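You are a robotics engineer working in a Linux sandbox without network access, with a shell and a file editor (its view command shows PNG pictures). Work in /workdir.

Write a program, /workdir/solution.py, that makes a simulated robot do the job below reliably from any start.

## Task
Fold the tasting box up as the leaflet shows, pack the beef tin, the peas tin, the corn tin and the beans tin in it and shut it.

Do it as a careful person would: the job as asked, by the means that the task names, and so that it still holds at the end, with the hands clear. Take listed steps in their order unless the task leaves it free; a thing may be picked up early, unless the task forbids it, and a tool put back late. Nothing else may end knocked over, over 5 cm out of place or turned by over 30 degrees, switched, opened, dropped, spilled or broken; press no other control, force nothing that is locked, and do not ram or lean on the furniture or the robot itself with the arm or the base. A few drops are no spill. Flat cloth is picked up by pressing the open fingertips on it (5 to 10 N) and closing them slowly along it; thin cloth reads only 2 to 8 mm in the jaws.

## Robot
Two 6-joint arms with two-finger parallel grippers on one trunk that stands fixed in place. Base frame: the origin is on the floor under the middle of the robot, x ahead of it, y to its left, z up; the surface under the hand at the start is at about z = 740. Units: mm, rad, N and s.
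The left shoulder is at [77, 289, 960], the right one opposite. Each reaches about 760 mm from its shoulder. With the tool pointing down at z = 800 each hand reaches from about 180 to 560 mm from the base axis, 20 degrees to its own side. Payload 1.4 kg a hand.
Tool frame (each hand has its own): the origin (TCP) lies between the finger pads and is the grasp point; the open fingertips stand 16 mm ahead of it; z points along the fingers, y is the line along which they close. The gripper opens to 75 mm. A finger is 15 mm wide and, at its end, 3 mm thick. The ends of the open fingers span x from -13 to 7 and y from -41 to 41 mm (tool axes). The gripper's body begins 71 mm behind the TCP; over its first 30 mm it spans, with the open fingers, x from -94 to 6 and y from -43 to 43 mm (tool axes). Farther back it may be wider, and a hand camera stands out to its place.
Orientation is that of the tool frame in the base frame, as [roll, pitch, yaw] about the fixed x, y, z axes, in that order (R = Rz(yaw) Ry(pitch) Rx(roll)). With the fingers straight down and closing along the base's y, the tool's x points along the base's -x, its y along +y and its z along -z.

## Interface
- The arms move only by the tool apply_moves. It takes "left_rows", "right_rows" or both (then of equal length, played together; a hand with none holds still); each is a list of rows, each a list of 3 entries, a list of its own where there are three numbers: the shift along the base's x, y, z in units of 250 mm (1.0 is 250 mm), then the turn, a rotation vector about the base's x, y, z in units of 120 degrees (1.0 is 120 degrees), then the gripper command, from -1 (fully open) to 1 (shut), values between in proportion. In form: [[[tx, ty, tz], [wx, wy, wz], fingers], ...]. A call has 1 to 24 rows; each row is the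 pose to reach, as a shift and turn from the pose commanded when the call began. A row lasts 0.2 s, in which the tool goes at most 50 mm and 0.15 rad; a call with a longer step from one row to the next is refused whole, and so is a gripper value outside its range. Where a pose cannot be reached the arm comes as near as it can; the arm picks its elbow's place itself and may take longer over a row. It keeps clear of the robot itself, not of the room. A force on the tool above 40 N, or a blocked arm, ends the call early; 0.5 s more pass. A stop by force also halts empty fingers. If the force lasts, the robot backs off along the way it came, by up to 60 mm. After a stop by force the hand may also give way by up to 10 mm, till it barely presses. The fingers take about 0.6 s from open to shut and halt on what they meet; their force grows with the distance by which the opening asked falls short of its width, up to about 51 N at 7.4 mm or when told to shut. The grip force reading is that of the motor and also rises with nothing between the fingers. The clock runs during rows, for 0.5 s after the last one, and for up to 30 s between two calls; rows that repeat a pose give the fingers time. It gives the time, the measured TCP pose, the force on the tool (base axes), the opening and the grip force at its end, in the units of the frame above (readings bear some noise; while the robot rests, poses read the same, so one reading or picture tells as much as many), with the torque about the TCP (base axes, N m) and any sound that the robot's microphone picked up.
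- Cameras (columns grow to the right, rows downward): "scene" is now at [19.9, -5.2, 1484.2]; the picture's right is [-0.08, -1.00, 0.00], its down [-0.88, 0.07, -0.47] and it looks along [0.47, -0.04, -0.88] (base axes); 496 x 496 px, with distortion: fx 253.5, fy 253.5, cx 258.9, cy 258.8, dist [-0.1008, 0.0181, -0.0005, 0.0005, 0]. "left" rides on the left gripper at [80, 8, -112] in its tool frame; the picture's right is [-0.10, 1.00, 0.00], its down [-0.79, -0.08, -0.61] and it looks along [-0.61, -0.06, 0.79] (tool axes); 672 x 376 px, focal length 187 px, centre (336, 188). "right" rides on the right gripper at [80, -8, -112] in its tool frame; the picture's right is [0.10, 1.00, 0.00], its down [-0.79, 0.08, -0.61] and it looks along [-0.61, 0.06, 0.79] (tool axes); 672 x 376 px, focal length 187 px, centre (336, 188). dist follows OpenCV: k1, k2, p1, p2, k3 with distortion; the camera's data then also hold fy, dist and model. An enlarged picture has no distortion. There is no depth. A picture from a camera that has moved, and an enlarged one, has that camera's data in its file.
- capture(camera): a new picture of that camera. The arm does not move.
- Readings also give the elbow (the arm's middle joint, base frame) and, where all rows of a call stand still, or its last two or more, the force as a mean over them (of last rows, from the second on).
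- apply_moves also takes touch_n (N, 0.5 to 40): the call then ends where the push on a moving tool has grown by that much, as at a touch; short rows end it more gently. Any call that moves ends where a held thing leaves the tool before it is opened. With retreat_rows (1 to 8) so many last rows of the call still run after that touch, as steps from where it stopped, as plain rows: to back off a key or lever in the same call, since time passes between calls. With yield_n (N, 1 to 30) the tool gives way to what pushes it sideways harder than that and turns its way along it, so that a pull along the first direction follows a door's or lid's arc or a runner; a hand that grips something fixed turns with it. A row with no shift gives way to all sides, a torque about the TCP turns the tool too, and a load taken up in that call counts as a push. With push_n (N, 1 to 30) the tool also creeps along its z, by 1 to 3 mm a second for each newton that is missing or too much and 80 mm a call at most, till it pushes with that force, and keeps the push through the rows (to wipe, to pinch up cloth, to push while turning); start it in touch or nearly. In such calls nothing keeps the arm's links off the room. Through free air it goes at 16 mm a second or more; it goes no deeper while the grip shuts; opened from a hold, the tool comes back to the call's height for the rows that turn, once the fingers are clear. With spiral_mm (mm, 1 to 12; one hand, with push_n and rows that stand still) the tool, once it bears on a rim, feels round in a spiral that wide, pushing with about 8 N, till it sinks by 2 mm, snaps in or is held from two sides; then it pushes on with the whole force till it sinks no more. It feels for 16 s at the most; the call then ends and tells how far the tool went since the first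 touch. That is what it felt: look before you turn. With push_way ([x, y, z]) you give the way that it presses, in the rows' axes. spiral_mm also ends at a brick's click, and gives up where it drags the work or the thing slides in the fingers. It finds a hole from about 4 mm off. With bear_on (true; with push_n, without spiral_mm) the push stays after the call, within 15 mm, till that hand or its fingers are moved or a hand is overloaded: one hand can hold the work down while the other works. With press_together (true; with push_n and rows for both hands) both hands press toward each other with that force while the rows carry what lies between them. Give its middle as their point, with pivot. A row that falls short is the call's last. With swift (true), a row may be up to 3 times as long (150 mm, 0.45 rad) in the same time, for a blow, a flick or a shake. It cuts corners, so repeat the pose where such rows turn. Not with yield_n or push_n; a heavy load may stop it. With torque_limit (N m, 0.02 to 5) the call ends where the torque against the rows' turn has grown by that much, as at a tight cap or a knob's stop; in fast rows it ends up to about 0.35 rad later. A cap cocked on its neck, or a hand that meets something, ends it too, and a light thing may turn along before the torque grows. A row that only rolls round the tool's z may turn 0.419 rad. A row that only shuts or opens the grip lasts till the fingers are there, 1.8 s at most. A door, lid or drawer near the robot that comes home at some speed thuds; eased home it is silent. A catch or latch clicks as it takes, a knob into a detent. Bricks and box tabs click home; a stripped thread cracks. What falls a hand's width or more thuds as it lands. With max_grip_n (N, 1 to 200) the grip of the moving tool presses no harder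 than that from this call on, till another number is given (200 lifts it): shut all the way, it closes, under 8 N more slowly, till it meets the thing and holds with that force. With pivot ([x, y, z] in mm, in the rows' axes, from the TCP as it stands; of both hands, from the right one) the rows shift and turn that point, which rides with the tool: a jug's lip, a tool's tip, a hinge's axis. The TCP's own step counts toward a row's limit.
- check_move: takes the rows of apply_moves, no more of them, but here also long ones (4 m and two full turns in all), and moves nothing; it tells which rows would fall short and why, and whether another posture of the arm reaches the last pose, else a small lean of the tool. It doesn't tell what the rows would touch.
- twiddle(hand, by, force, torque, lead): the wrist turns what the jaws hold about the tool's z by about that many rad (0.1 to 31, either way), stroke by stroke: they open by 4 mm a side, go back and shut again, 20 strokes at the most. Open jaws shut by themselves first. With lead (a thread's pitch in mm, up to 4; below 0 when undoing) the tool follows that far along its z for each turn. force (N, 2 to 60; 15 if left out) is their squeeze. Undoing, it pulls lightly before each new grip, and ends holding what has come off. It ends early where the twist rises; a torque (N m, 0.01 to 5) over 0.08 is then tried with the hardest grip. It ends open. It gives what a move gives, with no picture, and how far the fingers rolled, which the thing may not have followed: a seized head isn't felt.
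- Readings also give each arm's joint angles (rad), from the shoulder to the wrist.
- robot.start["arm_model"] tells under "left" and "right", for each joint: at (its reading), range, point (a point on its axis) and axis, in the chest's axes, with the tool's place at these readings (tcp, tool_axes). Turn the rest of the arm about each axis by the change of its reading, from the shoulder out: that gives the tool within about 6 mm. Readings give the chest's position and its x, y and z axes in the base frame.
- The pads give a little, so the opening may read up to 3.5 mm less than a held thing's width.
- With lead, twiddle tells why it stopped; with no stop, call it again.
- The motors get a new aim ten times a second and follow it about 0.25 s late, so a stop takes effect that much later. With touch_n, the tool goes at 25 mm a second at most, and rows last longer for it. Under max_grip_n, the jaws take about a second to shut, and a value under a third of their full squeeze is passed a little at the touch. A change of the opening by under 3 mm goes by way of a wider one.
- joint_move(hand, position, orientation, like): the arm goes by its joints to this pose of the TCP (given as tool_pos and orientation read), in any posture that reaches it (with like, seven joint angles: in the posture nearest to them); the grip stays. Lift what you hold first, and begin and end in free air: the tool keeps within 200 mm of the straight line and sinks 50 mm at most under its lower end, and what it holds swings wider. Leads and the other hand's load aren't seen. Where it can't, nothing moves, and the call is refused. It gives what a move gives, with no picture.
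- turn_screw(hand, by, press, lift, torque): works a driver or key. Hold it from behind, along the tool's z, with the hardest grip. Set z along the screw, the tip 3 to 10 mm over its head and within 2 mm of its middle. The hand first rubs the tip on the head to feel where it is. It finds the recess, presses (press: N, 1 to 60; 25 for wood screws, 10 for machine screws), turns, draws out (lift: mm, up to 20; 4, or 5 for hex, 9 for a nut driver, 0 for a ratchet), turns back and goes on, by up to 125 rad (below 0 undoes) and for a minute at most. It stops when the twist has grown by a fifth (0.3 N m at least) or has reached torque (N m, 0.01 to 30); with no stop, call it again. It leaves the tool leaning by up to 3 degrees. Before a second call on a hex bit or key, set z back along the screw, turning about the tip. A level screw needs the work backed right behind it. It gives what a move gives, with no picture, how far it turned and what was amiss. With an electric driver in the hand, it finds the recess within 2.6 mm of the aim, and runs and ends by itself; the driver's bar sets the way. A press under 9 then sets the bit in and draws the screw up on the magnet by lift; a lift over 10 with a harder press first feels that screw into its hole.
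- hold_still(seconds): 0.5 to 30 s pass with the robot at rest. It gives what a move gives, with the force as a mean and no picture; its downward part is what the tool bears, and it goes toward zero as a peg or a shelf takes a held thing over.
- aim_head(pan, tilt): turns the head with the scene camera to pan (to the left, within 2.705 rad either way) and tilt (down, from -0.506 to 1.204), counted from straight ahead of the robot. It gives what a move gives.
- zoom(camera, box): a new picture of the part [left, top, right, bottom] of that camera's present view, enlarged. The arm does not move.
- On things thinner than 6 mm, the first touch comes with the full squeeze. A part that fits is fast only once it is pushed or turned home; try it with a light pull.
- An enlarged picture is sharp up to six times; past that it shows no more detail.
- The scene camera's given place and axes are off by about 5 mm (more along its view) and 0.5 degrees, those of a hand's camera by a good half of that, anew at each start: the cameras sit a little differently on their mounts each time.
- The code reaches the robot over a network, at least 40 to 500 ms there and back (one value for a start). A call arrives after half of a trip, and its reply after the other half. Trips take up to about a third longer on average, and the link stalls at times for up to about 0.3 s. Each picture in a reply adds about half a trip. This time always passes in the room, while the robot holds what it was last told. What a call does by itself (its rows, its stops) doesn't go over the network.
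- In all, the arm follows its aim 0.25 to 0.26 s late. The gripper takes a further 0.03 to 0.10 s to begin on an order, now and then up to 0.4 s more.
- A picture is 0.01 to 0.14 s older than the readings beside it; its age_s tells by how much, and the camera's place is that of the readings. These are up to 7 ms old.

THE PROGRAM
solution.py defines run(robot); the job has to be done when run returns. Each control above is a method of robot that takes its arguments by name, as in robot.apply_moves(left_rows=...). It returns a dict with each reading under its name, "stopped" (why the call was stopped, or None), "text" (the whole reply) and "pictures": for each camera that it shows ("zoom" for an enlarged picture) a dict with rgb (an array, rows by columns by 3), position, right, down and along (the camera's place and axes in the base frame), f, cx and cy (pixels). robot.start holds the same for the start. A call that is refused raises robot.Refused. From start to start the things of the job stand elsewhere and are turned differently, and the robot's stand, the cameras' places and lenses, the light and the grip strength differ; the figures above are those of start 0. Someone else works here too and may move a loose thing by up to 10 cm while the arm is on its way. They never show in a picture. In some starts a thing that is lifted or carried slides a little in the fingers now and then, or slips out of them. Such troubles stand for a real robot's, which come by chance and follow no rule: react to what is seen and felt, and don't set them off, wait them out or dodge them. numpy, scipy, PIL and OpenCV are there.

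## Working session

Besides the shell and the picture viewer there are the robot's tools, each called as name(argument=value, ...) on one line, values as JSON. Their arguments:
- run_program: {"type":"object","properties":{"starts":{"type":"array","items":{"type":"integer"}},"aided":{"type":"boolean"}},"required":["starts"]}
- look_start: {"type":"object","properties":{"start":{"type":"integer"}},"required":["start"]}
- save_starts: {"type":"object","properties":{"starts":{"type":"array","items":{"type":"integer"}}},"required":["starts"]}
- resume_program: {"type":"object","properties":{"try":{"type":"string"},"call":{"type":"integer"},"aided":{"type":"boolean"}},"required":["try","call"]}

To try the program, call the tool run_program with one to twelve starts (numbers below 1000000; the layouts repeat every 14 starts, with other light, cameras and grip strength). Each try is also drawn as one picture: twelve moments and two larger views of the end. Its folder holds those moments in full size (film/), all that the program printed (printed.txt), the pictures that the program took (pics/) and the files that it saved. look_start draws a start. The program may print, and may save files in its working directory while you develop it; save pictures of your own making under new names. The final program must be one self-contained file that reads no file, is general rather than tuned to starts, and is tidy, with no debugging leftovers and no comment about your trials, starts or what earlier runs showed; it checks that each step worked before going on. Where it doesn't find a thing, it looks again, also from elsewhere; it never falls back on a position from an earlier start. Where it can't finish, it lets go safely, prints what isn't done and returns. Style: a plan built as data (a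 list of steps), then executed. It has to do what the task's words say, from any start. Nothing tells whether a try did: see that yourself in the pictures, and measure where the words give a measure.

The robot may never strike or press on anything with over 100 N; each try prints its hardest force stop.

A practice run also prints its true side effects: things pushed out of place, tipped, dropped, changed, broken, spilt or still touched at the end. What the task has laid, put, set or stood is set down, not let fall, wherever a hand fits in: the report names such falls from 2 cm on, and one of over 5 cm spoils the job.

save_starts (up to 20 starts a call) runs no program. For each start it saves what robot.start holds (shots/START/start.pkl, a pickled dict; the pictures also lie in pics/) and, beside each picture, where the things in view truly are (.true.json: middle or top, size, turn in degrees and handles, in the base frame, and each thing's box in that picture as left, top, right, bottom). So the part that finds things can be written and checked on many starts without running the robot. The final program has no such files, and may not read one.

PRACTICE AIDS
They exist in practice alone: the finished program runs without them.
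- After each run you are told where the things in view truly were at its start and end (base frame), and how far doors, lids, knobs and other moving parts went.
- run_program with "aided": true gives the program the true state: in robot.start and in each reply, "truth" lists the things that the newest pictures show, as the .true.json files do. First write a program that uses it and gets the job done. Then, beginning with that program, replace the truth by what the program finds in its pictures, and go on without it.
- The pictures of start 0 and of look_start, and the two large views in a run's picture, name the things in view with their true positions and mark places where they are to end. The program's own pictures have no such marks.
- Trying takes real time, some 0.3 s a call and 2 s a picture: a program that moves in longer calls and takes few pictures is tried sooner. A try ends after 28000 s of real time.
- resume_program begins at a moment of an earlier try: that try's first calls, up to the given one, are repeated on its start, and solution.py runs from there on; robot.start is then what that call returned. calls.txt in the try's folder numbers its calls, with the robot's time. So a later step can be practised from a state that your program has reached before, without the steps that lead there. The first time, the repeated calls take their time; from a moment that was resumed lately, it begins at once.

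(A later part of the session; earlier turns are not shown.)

View /workdir/pics/m.png

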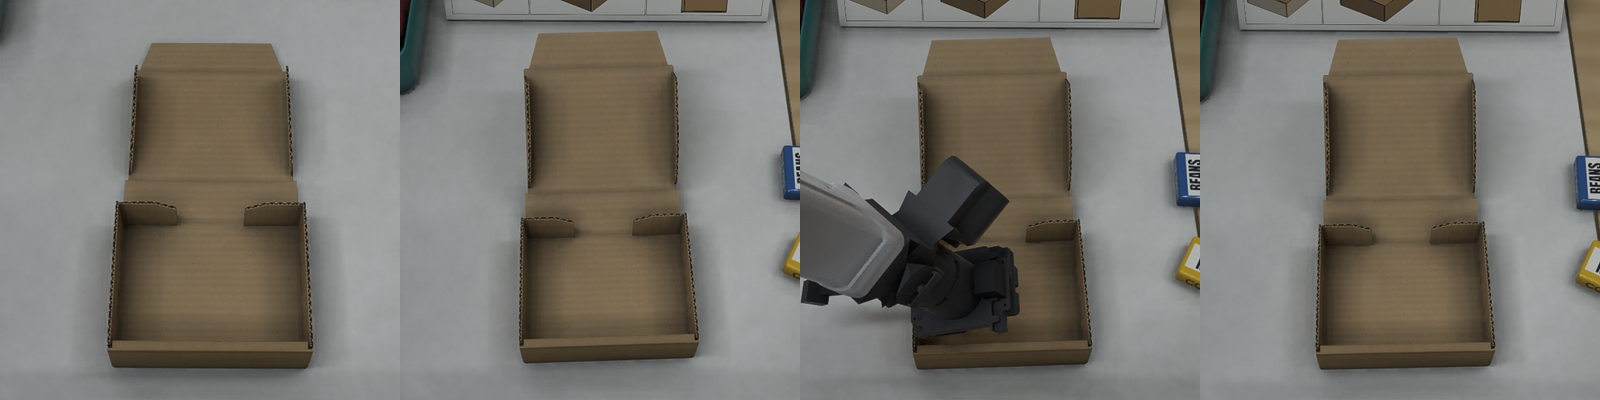

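```bash
cd /workdir; cat src/g_plan.py
```

```text
# ---------------------------------------------------------------- the plan

# act(job, *arguments) does the step and done(job) tells whether it holds. `shape` names the
# creases that it moves, with the angles at which they should come to rest; `place` gives
# the x at which the box has to lie for it; `tins` are the tins to look at afterwards, and
# `aside` asks for a look from the side as well. The steps in `needs` have to hold at each try.
Step = namedtuple("Step", "name act arguments done shape place tins tries aside needs",
                  defaults=({}, None, (), 4, False, ()))


def blank_place(job):
    """The ears on the table, and the front flap far enough from the robot's body."""
    return max(436, job.edge + 155)


def back_ear_place(job):
    """Near enough for the fingers behind the box to keep clear of what stands at the back of the table."""
    return max(372, job.edge + 155)


def tray_place(job):
    """Near enough to reach behind the lid."""
    return max(336, job.edge + 64)


def shutting_place(job):
    """Near enough to reach behind the lid, with all of the box on the table."""
    return max(336, job.edge + 88)


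def within(**limits):
    return lambda job: all(low <= job.box[name.replace("_", " ")] <= high for name, (low, high) in limits.items())


def fold_step(name, act, hand, crease, rest, low, high, place, also=(), flap=None):
    crease = f"{hand} {crease}"
    return Step(name.format(hand), act, (hand, flap) if flap else (hand,), within(**{crease: (low, high)}),
                {crease: rest, **{f"{hand} {other}": angle for other, angle in also}}, place)


PLAN = [
    Step("take the bearings of the hands", take_bearings, (), lambda job: job.notes.get("views used", 0) >= 8),
    *[fold_step("fold up the {} side", fold_flap, hand, "side", 85, 77, 115, blank_place,
                (("front ear", -15), ("back ear", -15)), SIDE) for hand in HANDS[::-1]],
    *[fold_step("fold in the {} front ear", fold_front_ear, hand, "front ear", 67, 55, 130, blank_place,
                (("side", 80),)) for hand in HANDS[::-1]],
    *[fold_step("fold in the {} back ear", fold_back_ear, hand, "back ear", 92, 84, 130, back_ear_place,
                (("side", 78),)) for hand in HANDS],
    Step("raise the front wall", raise_front, (), within(front_wall=(32, 100)), {"front wall": 43}, blank_place),
    Step("roll the inner wall down into its slots", roll_front, (), lambda job: bool(job.locked),
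         SPRUNG_BACK, blank_place, aside=True, needs=("raise the front wall",)),
    *[fold_step("fold the lid's {} wing", fold_flap, hand, "wing", 94, 87, 120, tray_place, (), WING)
      for hand in HANDS[::-1]],
    Step("raise the back wall", raise_back, (), within(back_wall=(22, 100)), {"back wall": 31}, tray_place),
    Step("fold the tuck flap", fold_tuck, (), within(tuck=(54, 110)), {"back wall": 28, "tuck": 65}, tray_place,
         needs=("raise the back wall",)),
    *[Step("pack the " + name, pack_tin, (name,), lambda job, name=name: packed(job, name), {}, tray_place, (name,), 6)
      for name in TIN_COLOURS],
    Step("shut the lid", shut_lid, (), lambda job: lid_slope(job.box) > 160, SHUT, shutting_place, aside=True),
    Step("press the lid home", press_lid, (), lambda job: "pressed" in job.notes and lid_slope(job.box) > 177,
         SHUT, aside=True, needs=("shut the lid",)),
]


def free_hand(hands, hand):
    """Let go of whatever the fingers pinch or straddle, and rise clear of it."""
    gap = hands.reading(hand).gap
    if hands.aim[hand].gap < 1 and gap > 40:
        hands.press(hand, 4)
    if 1 < gap < STROKE - 5:
        hands.grip(hand, min(STROKE, gap + 25))
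    here = hands.aim[hand]
    clear = here.backed(25).raised(max(0, TABLE + 60 - here.point[2]))
    if gap > 1:
        hands.go(hand, [clear, clear.opened(STROKE).raised(max(0, TABLE + 210 - clear.point[2]))], slack=90)
    else:
        hands.go(hand, clear, slack=90)


def succeeds(action, *arguments):
    try:
        action(*arguments)
    except Hitch as hitch:
        print("while withdrawing:", hitch)
        return False
    return True


def withdraw(hands):
    """Free and park both hands. A hand that is held up tries again once the other has gone."""
    busy = [hand for hand in HANDS[::-1] if not hands.parked(hand)]
    caught = [hand for hand in busy if not succeeds(free_hand, hands, hand)]
    if caught or not succeeds(hands.park):
        for hand in 2 * sorted(busy, key=lambda hand: hand in caught):
            if not hands.parked(hand) and succeeds(free_hand, hands, hand):
                succeeds(hands.park, [hand])


def make_ready(job, step):
    """See that the tins are out of the way and in reach, and that the box lies where the step needs it."""
    def astray():
        return np.any(np.abs(job.box.pose - (step.place(job), 0, 0)) > (16, 28, 8))

    if astray() or step.tins or not job.tins:
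        job.see_tins([name for name in TIN_COLOURS if name not in job.tins or not in_tray(job, name)])
    for _ in range(10):
        if tin_errands(job):
            move_tin_aside(job)
        elif astray():
            slide_box(job, step.place(job) - 4)
        else:
            return
    raise Hitch("the box and the tins will not stay where they are slid")


def perform(job, step):
    for _ in range(step.tries):
        if job.tins and step.done(job):
            return True
        if not all(perform(job, earlier) for earlier in PLAN if earlier.name in step.needs):
            return False
        try:
            if step.place:
                make_ready(job, step)
            step.act(job, *step.arguments)
        except Hitch as hitch:
            print(f"{step.name}: {hitch}")
        withdraw(job.hands)
        try:
            job.see_box(step.shape, [job.side_view()] if step.aside else [])
            job.see_tins(step.tins)
        except Hitch as hitch:
            print(f"{step.name}: {hitch}")
        if step.done(job):
            return True
    return False


def run(robot):
    remaining = list(PLAN)
    try:
        job = Job(robot)
        while remaining and perform(job, remaining[0]):
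            remaining.pop(0)
    except Hitch as hitch:
        print("while getting ready:", hitch)
    if remaining:
        print("Not done:", "; ".join(step.name for step in remaining))
    else:
        print("The box is folded, packed and shut.")
```

```bash
cd /workdir; cat src/e_skills.py
```

```text
# ---------------------------------------------------------------- getting ready

SHOULDER = {hand: np.array([77.0, -SIGN[hand] * 289]) for hand in HANDS}


def take_bearings(job):
    """Look at the flat blank from many poses of each hand, to learn where the hands truly are."""
    hands, eyes = job.hands, job.eyes
    box, views = job.see_box(), []
    first = misfit(job.box_pictures(box)[0], box)
    stand = Box(400, box.pose[1] / 2, 0)
    for hand in HANDS:
        for index, (point, lean, tilt, side) in enumerate(SURVEY):
            way = stand.way(hand, point, pointing(lean, tilt), compass(side), STROKE)
            hands.go(hand, way if index else [way.raised(50), way], rest=2, slack=50)
            views.append((hand, eyes.capture(hand)))
        hands.park()
    head_view = job.box_pictures(box)[0]
    if misfit(head_view, box) > first + 1:
        raise Hitch("the blank has been moved")
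    job.box, used = eyes.calibrate(box, head_view, views)
    for hand in HANDS:
        hands.rebase(hand)
        hands.anchor(hand)
    job.notes["views used"], job.tolerance = used, 2


def slide(hands, paths, force):
    """Press the fingertips on something and draw it over the table, each hand along its path of Ways."""
    aims = {}
    for hand, path in paths.items():
        sag = hands.settle(hand, path[0].raised(12), step=20)
        hands.go(hand, path[0].moved(sag).raised(1), step=4)
        hands.press(hand, force)
        offset = hands.aim[hand].point - path[0].point
        if offset[2] < -10:
            raise Hitch("the finger has found nothing to press on")
        aims[hand] = [way.moved(offset) for way in path]
    ends = {hand: path[-1].point for hand, path in aims.items()}
    for _ in range(4):
        hands.move(aims, step=12, rest=2, slack=90, push_n=force, push_way=DOWN)
        misses = {hand: (ends[hand] - hands.actual(hand).point) * (1, 1, 0) for hand in paths}
        if max(map(norm, misses.values())) < 5:
            break
        aims = {hand: [path[-1].moved(0.8 * misses[hand])] for hand, path in aims.items()}
    eased = {hand: hands.aim[hand].moved(hands.lag(hand) * (0.8, 0.8, 0)) for hand in paths}
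    hands.move({hand: [way, way.raised(60)] for hand, way in eased.items()}, slack=90)


def distance_to_path(points, a, b):
    """How far each of the points lies from each segment from `a` to one of `b`."""
    run = b - a
    share = np.clip((points - a) @ run.T / ((run ** 2).sum(axis=1) + 1e-6), 0, 1)
    return np.linalg.norm(points[:, None] - a - share[..., None] * run, axis=2)


def outline_points(box):
    corners = np.concatenate([slab[0, :, :2] for slab in box.slabs().values()])
    hull = cv2.convexHull(np.float32(corners))[:, 0]
    return np.concatenate([np.linspace(a, b, 12) for a, b in zip(hull, np.roll(hull, -1, axis=0))])


def side_of(job, name):
    return "left" if job.tins[name].centre[1] > job.box.pose[1] else "right"


def awkwardness(job, name, places):
    """For each place of a tin, how far it is from being out of the way and easy to grasp."""
    hand = side_of(job, name)
    reach = np.linalg.norm(places - SHOULDER[hand], axis=1)
    others = np.array([tin.centre[:2] for other, tin in job.tins.items() if other != name])

    def nearest(points):
        return np.linalg.norm(places[:, None] - points, axis=2).min(axis=1)

    wants = [reach - 235, 440 - reach, -SIGN[hand] * places[:, 1] - 215, 440 - np.abs(places[:, 1]),
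             places[:, 0] - job.edge - 30, nearest(others) - 90, nearest(outline_points(job.box)) - 45]
    return -np.min(wants, axis=0)


def tin_errands(job):
    """For each tin that lies awkwardly: the cost of sliding it, its name and a better place."""
    errands = []
    places = np.mgrid[250:520:10, -420:430:10].reshape(2, -1).T.astype(float)
    for name, tin in job.tins.items():
        start = tin.centre[:2]
        if not in_tray(job, name) and awkwardness(job, name, start[None])[0] > 0:
            others = np.array([other.centre[:2] for other in job.tins.values() if other is not tin])
            cost = np.linalg.norm(places - start, axis=1) + 20 * np.maximum(awkwardness(job, name, places) + 22, 0)
            for points, room in ((others, 80), (outline_points(job.box), 45)):
                room = min(room, np.linalg.norm(points - start, axis=1).min())
                cost += 20 * np.maximum(room - distance_to_path(points, start, places).min(axis=0), 0)
            errands.append((cost.min(), name, places[cost.argmin()]))
    return sorted(errands)


def fingertip_at(hand, point):
    """The shut fingertip at a point, slanted as the distance from the shoulder asks."""
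    outward = np.r_[point[:2] - SHOULDER[hand], 0]
    slant = np.interp(norm(outward), (130, 240, 400, 600), (-25, 0, 0, 35))
    return Way(point, tool_axes(unit(outward) * sin(slant) - UP * cos(slant), -outward))


def move_tin_aside(job):
    """Slide the most easily moved of the awkwardly lying tins to a better place."""
    hands = job.hands
    _, name, place = tin_errands(job)[0]
    hand = side_of(job, name)
    start, goal = (fingertip_at(hand, np.r_[at, TABLE + TIN[2]]) for at in (job.tins[name].centre[:2], place))
    hands.approach(hand, start.raised(40), clearance=90)
    seen = job.tin_in(job.eyes.capture(hand), name)
    if seen is not None:
        job.tins[name] = seen
        if norm(seen.centre[:2] - start.point[:2]) > 25:
            raise Hitch(f"the {name} has been moved")
        start = fingertip_at(hand, seen.centre + UP * TIN[2] / 2)
    slide(hands, {hand: [start, goal]}, force=4)
    job.tins[name] = job.tins[name]._replace(centre=np.r_[place, TABLE + TIN[2] / 2])
    hands.park()
    job.see_tins([other for other in job.tins if side_of(job, other) == hand and not in_tray(job, other)])


def slide_box(job, x):
    """Slide the box to lie straight before the robot at x: by both its side flaps while they
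    lie flat, and by a pinch on the right side once that stands."""
    hands, box = job.hands, job.box
    change = (x, 0, 0) - box.pose
    change[2] = np.clip(change[2], -45, 45)
    shares = np.linspace(0, 1, 2 + int((norm(change[:2]) + 2 * abs(change[2])) / 10))
    stages = [Box(*(box.pose + share * change), box.angles) for share in shares]
    if box["right side"] < 60:
        paths = {hand: [fingertip_at(hand, stage.origin + stage.vector(hand, (105, 0, CARD))) for stage in stages]
                 for hand in HANDS}
        for hand, path in paths.items():
            hands.approach(hand, path[0].raised(50), clearance=110)
        slide(hands, paths, force=6)
    else:
        point = 86.5 + 32 * cos(box["right side"]), 0, 32
        path = [stage.way("right", point, pointing(), NEAR) for stage in stages]
        hands.approach("right", path[0].opened(36).raised(45))
        sag = hands.settle("right", path[0].opened(36), step=15)
        hands.grip("right", 0)
        hands.go("right", [way.moved(sag).raised(3) for way in path] + [path[-1].moved(sag)], step=12, rest=1)
        hands.grip("right", 36)
    job.box = stages[-1]
    hands.park()
    job.see_box({"right side": job.box["right side"]})


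# ---------------------------------------------------------------- folding

# A flap beside the floor or the lid: u of its crease, its length, the v and the tilt at which the hands work
# on it, how far it is bent to loosen it, how far it is pressed over and where it should then come to rest.
Flap = namedtuple("Flap", "name hinge length v tilt swing overfold rest")
SIDE, WING = Flap("side", 86.5, 47, -2, 0, 45, 152, 85), Flap("wing", 82, 38, 192, 12, 51, 173, 94)
LIGHTLY = {"slack": 90, "push_n": 4, "push_way": DOWN}


def hold_down(job, hand, point, along=pointing(22), spine=NEAR, force=20, height=CARD):
    """Pin the box to the table with shut fingertips, and see where it lies now."""
    before = job.box
    way = before.way(hand, (*point, height + 12), along, spine)
    job.hands.approach(hand, way.raised(45))
    job.hands.go(hand, way, step=15, rest=1)
    job.hands.press(hand, force, bear_on=True)
    if norm(job.see_box().pose - before.pose) > 12:
        raise Hitch("the box has been moved")
    return job.box


def touch_down(hands, hand, way):
    """Set the working fingertip lightly on the table."""
    hands.go(hand, way.raised(8), step=15, rest=1)
    hands.go(hand, way, step=4)
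    hands.go(hand, way, rest=8, **LIGHTLY)


def loosen(job, hand, flap):
    """Pin a flat flap to the table and swing the rest of the card up by its far edge, where the
    friction of a pad is enough. The flap keeps some of the bend, so a finger can get under it.
    Tells whether the card stayed on the pad."""
    hands, helper = job.hands, OTHER[hand]
    box = hold_down(job, hand, (flap.hinge + 13, flap.v), pointing(22, flap.tilt))
    far = box[f"{helper} {flap.name}"]
    overhang = flap.length * cos(min(far, 90))
    radius = 2 * flap.hinge + (overhang if far < 45 else 2)

    def pad(turn, depth):
        point = radius * cos(turn) - flap.hinge - depth, flap.v, radius * sin(turn)
        return box.way(helper, point, pointing(15, flap.tilt), NEAR, 50, finger=(1, 0, 0))

    outside = pad(0, radius - 2 * flap.hinge - overhang - 14)
    hands.approach(helper, outside.raised(60), clearance=110)
    touch_down(hands, helper, outside)
    hands.go(helper, pad(0, 28), step=6, **LIGHTLY)
    hands.go(helper, pad(8, 28), step=5, slack=90)
    hands.go(helper, [pad(turn, 28) for turn in (16, 24, 32, 42)], step=12, slack=90)
    held = box.vector(helper, (1, 0, 0)) @ hands.lag(helper) > 5
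    hands.go(helper, [pad(flap.swing, 28), pad(42, 28)], step=12, slack=90)
    hands.go(helper, [pad(32, 28), pad(24, 22), pad(16, 12), outside.raised(50)], step=20, slack=90)
    hands.go(hand, hands.aim[hand].raised(24), step=4, slack=90)
    hands.park()
    job.see_box()
    return held


def fold_flap(job, hand, flap):
    """Work a pad under the edge of a flap, raise the flap and press it so far over that it
    springs back to upright: after a try that left it short of that, so much the farther."""
    hands, crease, hinge, radius = job.hands, f"{hand} {flap.name}", flap.hinge, 0.72 * flap.length
    overfold = flap.overfold
    if crease in job.notes and job.box[crease] > 60:
        overfold = job.notes[crease] + min(8, flap.rest - job.box[crease])
    if job.box[crease] < 25 and not any(loosen(job, hand, flap) for _ in range(3)):
        print(f"the card keeps slipping off the finger as the {crease} is loosened")
    box = hold_down(job, OTHER[hand], (42, flap.v - 10), pointing(22, flap.tilt))

    def pad(u, w, gap=38):
        return box.way(hand, (u, flap.v, w), pointing(21, flap.tilt), NEAR, gap, finger=(1, 0, 0))

    def reached():
        return box.local(hand, hands.fingertip(hand, pad(0, 0)))

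    edge, lift = hinge + flap.length, 0
    hands.approach(hand, pad(edge + 12, 60), clearance=110)
    touch_down(hands, hand, pad(edge + 10, 0))
    hands.go(hand, pad(edge - 24, 0), step=5, **LIGHTLY)
    hands.go(hand, [pad(edge - inset, share * flap.length) for inset, share in ((32, 0.3), (42, 0.55), (54, 0.72))],
             step=5, slack=90)
    while lift < 15 and (short := radius - reached()[2]) > 4:
        lift += min(short, 6)
        hands.go(hand, pad(edge - 54, radius + lift), step=5, slack=90)
    for angle, gap, share in ((90, 38, 1), (120, 28, 0.3), (138, 20, 0)):
        u, w = hinge + radius * cos(angle) - 20 * sin(angle), CARD / 2 + radius * sin(angle) + 4 * cos(angle)
        hands.go(hand, pad(u, w + share * lift, gap), step=8, slack=90)
    for _ in range(20):
        u_now, _, w_now = reached()
        angle = np.degrees(np.arctan2(w_now - CARD / 2, u_now - hinge)) % 360
        if angle > overfold - 0.7:
            break
        u += np.clip(0.5 * (hinge + radius * cos(angle + 5) - u_now), -3, 3)
        w -= min(2.5, 0.5 + 1.2 * radius * np.radians(overfold - angle))
        hands.go(hand, pad(u, w, 20), step=4, slack=90)
    job.notes[crease] = angle
    hands.go(hand, [pad(hinge + (radius + 3) * cos(a), (radius + 3) * sin(a), 20) for a in (140, 115, 90, 70)]
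             + [pad(hinge + 25, 80, 20)])


def round_corner(end, angle, radius):
    """A point on an ear that is folded in by `angle`, at the front (end -1) or back (1) corner.
    It lies low at first, as a push higher up would lay the whole side over instead."""
    return 87 - radius * sin(angle), end * (70.7 + radius * cos(angle)), np.interp(angle, (15, 75), (14, 22))


def fold_front_ear(job, hand):
    hands, box = job.hands, hold_down(job, OTHER[hand], (25, -15))

    def tip(angle, lean, radius=42):
        along = pointing(lean, np.interp(angle, (10, 70), (0, 22)))
        return box.way(hand, round_corner(-1, angle, radius), along, compass(305))

    hands.approach(hand, tip(-50, 30, 46).backed(80))
    hands.go(hand, tip(-50, 30, 46), step=25)
    hands.go(hand, [tip(*stage) for stage in ((-20, 30), (10, 30), (40, 26), (65, 22), (90, 18), (115, 12), (132, 8))],
             step=15, rest=1)
    hands.go(hand, [tip(angle, 15) for angle in (105, 75, 45)] + [tip(45, 15).moved(box.vector(hand, (35, 0, 80)))])


def fold_back_ear(job, hand):
    """Sweep the ear in with the inner finger, then squeeze it against the side between the jaws.
    The hand begins tilted back, so that it takes up little room behind the box."""
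    hands, box = job.hands, hold_down(job, OTHER[hand], (25, -15))

    def inner(angle, lean, gap, radius=41):
        along = pointing(lean, np.interp(angle, (10, 40, 65), (16, 6, 0)))
        spine = compass(np.interp(angle, (-50, 40), (205, 175)))
        return box.way(hand, round_corner(1, angle, radius), along, spine, gap, finger=(-1, 0, 0))

    def astride(v, gap):
        return box.way(hand, (88.5, v, 20), pointing(), NEAR, gap, finger=(1, 0, 0))

    hands.approach(hand, inner(-50, 21, 20, 44).backed(80))
    hands.go(hand, inner(-50, 21, 20, 44), step=25)
    hands.go(hand, [inner(*stage) for stage in ((-20, 23, 20), (10, 24, 30), (40, 18, 50), (65, 8, 65),
                                                (90, 0, 60), (115, 0, 50))] + [astride(42, 30)], step=15)
    hands.go(hand, [astride(38, 18), astride(36, 7)], step=15, rest=3)
    hands.grip(hand, 50)
    hands.go(hand, hands.aim[hand].raised(70))


def loosen_front(job):
    """Pin the front wall to the table and tip the tray up by its right side, so that the wall keeps a bend."""
    hands, hand, helper = job.hands, "right", "left"
    box = hold_down(job, helper, (3, -83), pointing(12, 20))

    def pinch(turn, gap=0):
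        point = 88, -74 + 102 * cos(turn) - 28 * sin(turn), CARD / 2 + 102 * sin(turn) + 28 * cos(turn)
        return box.way(hand, point, pointing(6, 0.7 * turn), NEAR, gap)

    start = pinch(0, 44).moved(box.vector(hand, (4, 0, 0)))
    hands.approach(hand, start.raised(45))
    sag = hands.settle(hand, start, step=15)
    hands.go(hand, pinch(0, 16).moved(sag), rest=1)
    hands.grip(hand, 0, force=28)
    hands.go(hand, [pinch(turn).moved(sag).raised(turn / 6) for turn in (10, 20, 30, 40, 48)],
             step=10, rest=1, carrying=True)
    hands.go(hand, [pinch(turn).moved(sag) for turn in (40, 30, 18)], step=15)
    hands.go(helper, hands.aim[helper].backed(80), step=15, slack=90)
    hands.go(hand, [pinch(turn).moved(sag) for turn in (9, 0)], step=10)
    hands.grip(hand, 44)
    hands.park()


def raise_front(job):
    """Work a pad under the long front flap and swing it up against the ears."""
    hands, hand = job.hands, "right"
    loosen_front(job)
    job.see_box({"front wall": 18, "right side": 80})
    box = hold_down(job, "left", (35, -5))

    def swung(angle, radius, lean, tilt, gap):
        point = 20, -74 - radius * cos(angle), CARD / 2 + radius * sin(angle)
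        return box.way(hand, point, pointing(lean, tilt), OUTWARD, gap, finger=(0, -1, 0))

    hands.approach(hand, swung(25, 116, 18, 4, STROKE), clearance=90)
    hands.go(hand, swung(6, 106, 18, 4, STROKE), step=15, rest=1)
    for stage in ((9, 85, 18, 8, 75), (18, 77, 18, 14, 75), (28, 77, 18, 17, 75), (40, 77, 18, 17, 65),
                  (55, 77, 18, 17, 55), (70, 77, 18, 17, 45), (85, 76, 20, 17, 35), (98, 74, 25, 17, 30)):
        hands.go(hand, swung(*stage), step=10, slack=60)
    hands.go(hand, [swung(angle, radius, 25, 17, gap) for angle, radius, gap in (
        (80, 76, 30), (65, 76, 40), (45, 80, 50), (40, 115, 60), (55, 150, 60))])


def hold_side(job):
    """Pinch the left side as it leans, and pin the box by it."""
    hands, hand, box = job.hands, "left", job.box
    astride = box.way(hand, (93, -5, 22), pointing(18), NEAR, 44)
    hands.approach(hand, astride.backed(55))
    if norm(job.see_box().pose - box.pose) > 8:
        raise Hitch("the box has been moved")
    sag = hands.settle(hand, astride, step=15)
    hands.go(hand, astride.opened(14).moved(sag), rest=1)
    hands.grip(hand, 0)
    hands.press(hand, 20, bear_on=True)
    job.see_box({"front wall": box["front wall"]})


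def straighten_side(job):
    """Turn the pinched side upright, where its end stops the front wall."""
    hands, hand = job.hands, "left"
    upright = job.box.way(hand, (0, 0, 0), pointing(-2), NEAR).axes
    hands.go(hand, Way(hands.aim[hand].point + job.box.vector(hand, (-8, 0, 0)), upright),
             step=1.5, rest=1, slack=90, push_n=12, push_way=DOWN)
    hands.press(hand, 20, bear_on=True)


def roll_front(job):
    """Roll the front flap over the ears, with the outer finger backing the wall. Then squeeze the
    two walls together while the other hand bears on their top, so that the tabs drop into the slots."""
    hands, hand, helper = job.hands, "right", "left"
    hold_side(job)

    def inner(v, w, tilt=15, gap=0):
        return job.box.way(hand, (30, v, w), pointing(27, tilt), OUTWARD, gap, finger=(0, 1, 0))

    def swung(angle, radius=83, tilt=15):
        return inner(-74 - radius * cos(angle), CARD / 2 + radius * sin(angle), tilt)

    def outer(v, w, tilt, gap):
        return job.box.way(hand, (30, v, w), pointing(27, tilt), OUTWARD, gap, finger=(0, -1, 0))

    def roll(*stages):
        for angle, radius, tilt, outside in stages:
            v = -69 + radius * sin(angle)
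            hands.go(hand, inner(v, 48 + radius * cos(angle), tilt, v + outside), step=8, rest=1)

    def on_top(v, w):
        return job.box.way(helper, (63, v, w), pointing(22), NEAR)

    hands.approach(hand, inner(-168, 120, 5), clearance=120)
    if job.notes.get("rolled"):
        straighten_side(job)
        hands.go(hand, [outer(*stage) for stage in ((-135, 70, 35, 75), (-116, 24, 35, 75), (-95, 31, 35, 65),
                                                    (-74, 30, 35, 48), (-73, 28, 18, 41))], step=10, rest=1)
    else:
        hands.go(hand, [swung(19, 104, 5), swung(21, 88, 8), swung(30), swung(40)], step=20)
        hands.go(hand, [swung(50), swung(60), swung(70)], step=10)
        straighten_side(job)
        for angle in (85, 100):
            hands.go(hand, [swung(angle - 8), swung(angle)], step=10)
        hands.go(hand, inner(-47, 79), step=8, rest=1)
        if job.box.axes[:, 1] @ hands.lag(hand) > -3:
            raise Hitch("the finger has missed the front flap")
        roll((60, 38, 15, 80), (80, 38, 15, 80), (100, 36, 15, 80))
    roll((115, 34, 8, 76), (130, 34, 8, 76), (145, 34, 8, 76))
    job.notes["rolled"] = True

    hands.go(helper, hands.aim[helper].raised(3), step=4, slack=90)
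    hands.grip(helper, 30)
    hands.lift(helper, 65)
    job.box.angles.update(TRAY)
    job.see_box()
    hands.heard.clear()
    for v in (-68.5, -74, -63):
        hands.go(helper, [hands.aim[helper].raised(max(0, TABLE + 70 - hands.aim[helper].point[2])), on_top(v, 75)])
        hands.settle(helper, on_top(v, 58), step=10)
        hands.press(helper, 12, bear_on=True)
        if hands.actual(helper).point[2] > TABLE + 42:
            break
    for force, w in ((18, 4), (22, 2), (22, 6), (22, 0)):
        hands.go(hand, inner(-49, w, -2, 30), step=4, rest=1)
        for gap in (18, 12, 8, 4, 0):
            hands.go(hand, inner(-70 + gap / 2, w, -2, gap), rest=1)
        hands.grip(hand, 30)
        if "click" in " ".join(hands.heard):
            break
        hands.press(helper, force, bear_on=True)
    hands.go(hand, hands.aim[hand].moved(job.box.vector(hand, (25, 0, 60))))
    hands.press(helper, 20)
    if "click" not in " ".join(hands.heard):
        hands.park()
        if job.see_box(SPRUNG_BACK)["front wall"] < 82:
            raise Hitch("the tabs have not caught")
    job.locked = TRAY
    job.box.angles.update(TRAY)


def hold_tray(job):
    return hold_down(job, "left", (38, -22), pointing(25, 9), OUTWARD, 11)


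def raise_back(job):
    """Take the lid lightly by a wing and swing it up against the back ears."""
    hands, hand = job.hands, "right"
    box = hold_tray(job)

    def on_wing(wall, tilt, gap=0, along=92):
        return box.way(hand, (81, *on_lid(wall, 0, along, 17)), pointing(0, tilt), NEAR, gap)

    wall = box["back wall"]
    start = on_wing(wall, 20 + wall / 2, 30, 94)
    hands.approach(hand, start.backed(70))
    sag = hands.settle(hand, start, step=20)
    hands.grip(hand, 0, force=12)
    for angle, tilt in ((25, 35), (50, 48), (70, 56), (82, 60), (92, 62)):
        if angle > wall + 10:
            hands.go(hand, [on_wing(angle - 10, tilt - 3).moved(sag), on_wing(angle, tilt).moved(sag)], step=15, rest=1)
    hands.go(hand, [on_wing(75, 55).moved(sag), on_wing(55, 45).moved(sag)], step=15)
    hands.grip(hand, 30)
    hands.go(hand, hands.aim[hand].backed(70))


def fold_tuck(job):
    """Draw the lid up by a finger behind its end, pinch the tuck flap and twist it over."""
    hands, hand = job.hands, "right"
    box = hold_tray(job)
    slope = box["back wall"] + 0.75 * box["lid"]

    def hook(wall, push, lean, tilt, gap):
        v, w = on_lid(wall, 0, 175)
        point = 28, v + 26 * sin(tilt) - push, w - 26
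        return box.way(hand, point, pointing(lean, tilt), OUTWARD, gap, finger=(0, 1, 0))

    def pinch(wall, tilt, gap=0):
        v, w = on_lid(wall, 0, 134)
        return box.way(hand, (30, v - 12 * sin(tilt), w + 12 * cos(tilt)), pointing(20, tilt), OUTWARD, gap)

    start = box.way(hand, (25, *on_lid(slope, 0, 175 - 56 / cos(slope))), pointing(40, 7), OUTWARD, STROKE,
                    finger=(0, -1, 0))
    hands.approach(hand, start.backed(70), clearance=190)
    hands.go(hand, start, step=20, rest=1)
    hands.go(hand, [hook(*stage) for stage in ((slope, 10, 38, 9, STROKE), (max(42, slope), 14, 30, 16, STROKE),
                                               (55, 9, 22, 18, 70), (70, 5, 20, 14, 55), (84, 2, 20, 6, 36))],
             step=15, rest=1)
    sag = hands.settle(hand, pinch(84, 2, 24))
    hands.go(hand, pinch(84, 2).moved(sag), rest=4)
    if hands.reading(hand).gap < 1:
        raise Hitch("the finger has missed the lid's end")
    for wall, tilt in ((75, 20), (62, 38), (50, 50), (42, 57), (38, 66), (34, 73)):
        hands.go(hand, pinch(wall, tilt).moved(sag), step=12, rest=1)
    hands.grip(hand, 70)
    hands.go(hand, [hands.aim[hand].moved(box.vector(hand, step))
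                    for step in ((15, -12, 8), (25, -15, 45), (70, -5, 100))])
```

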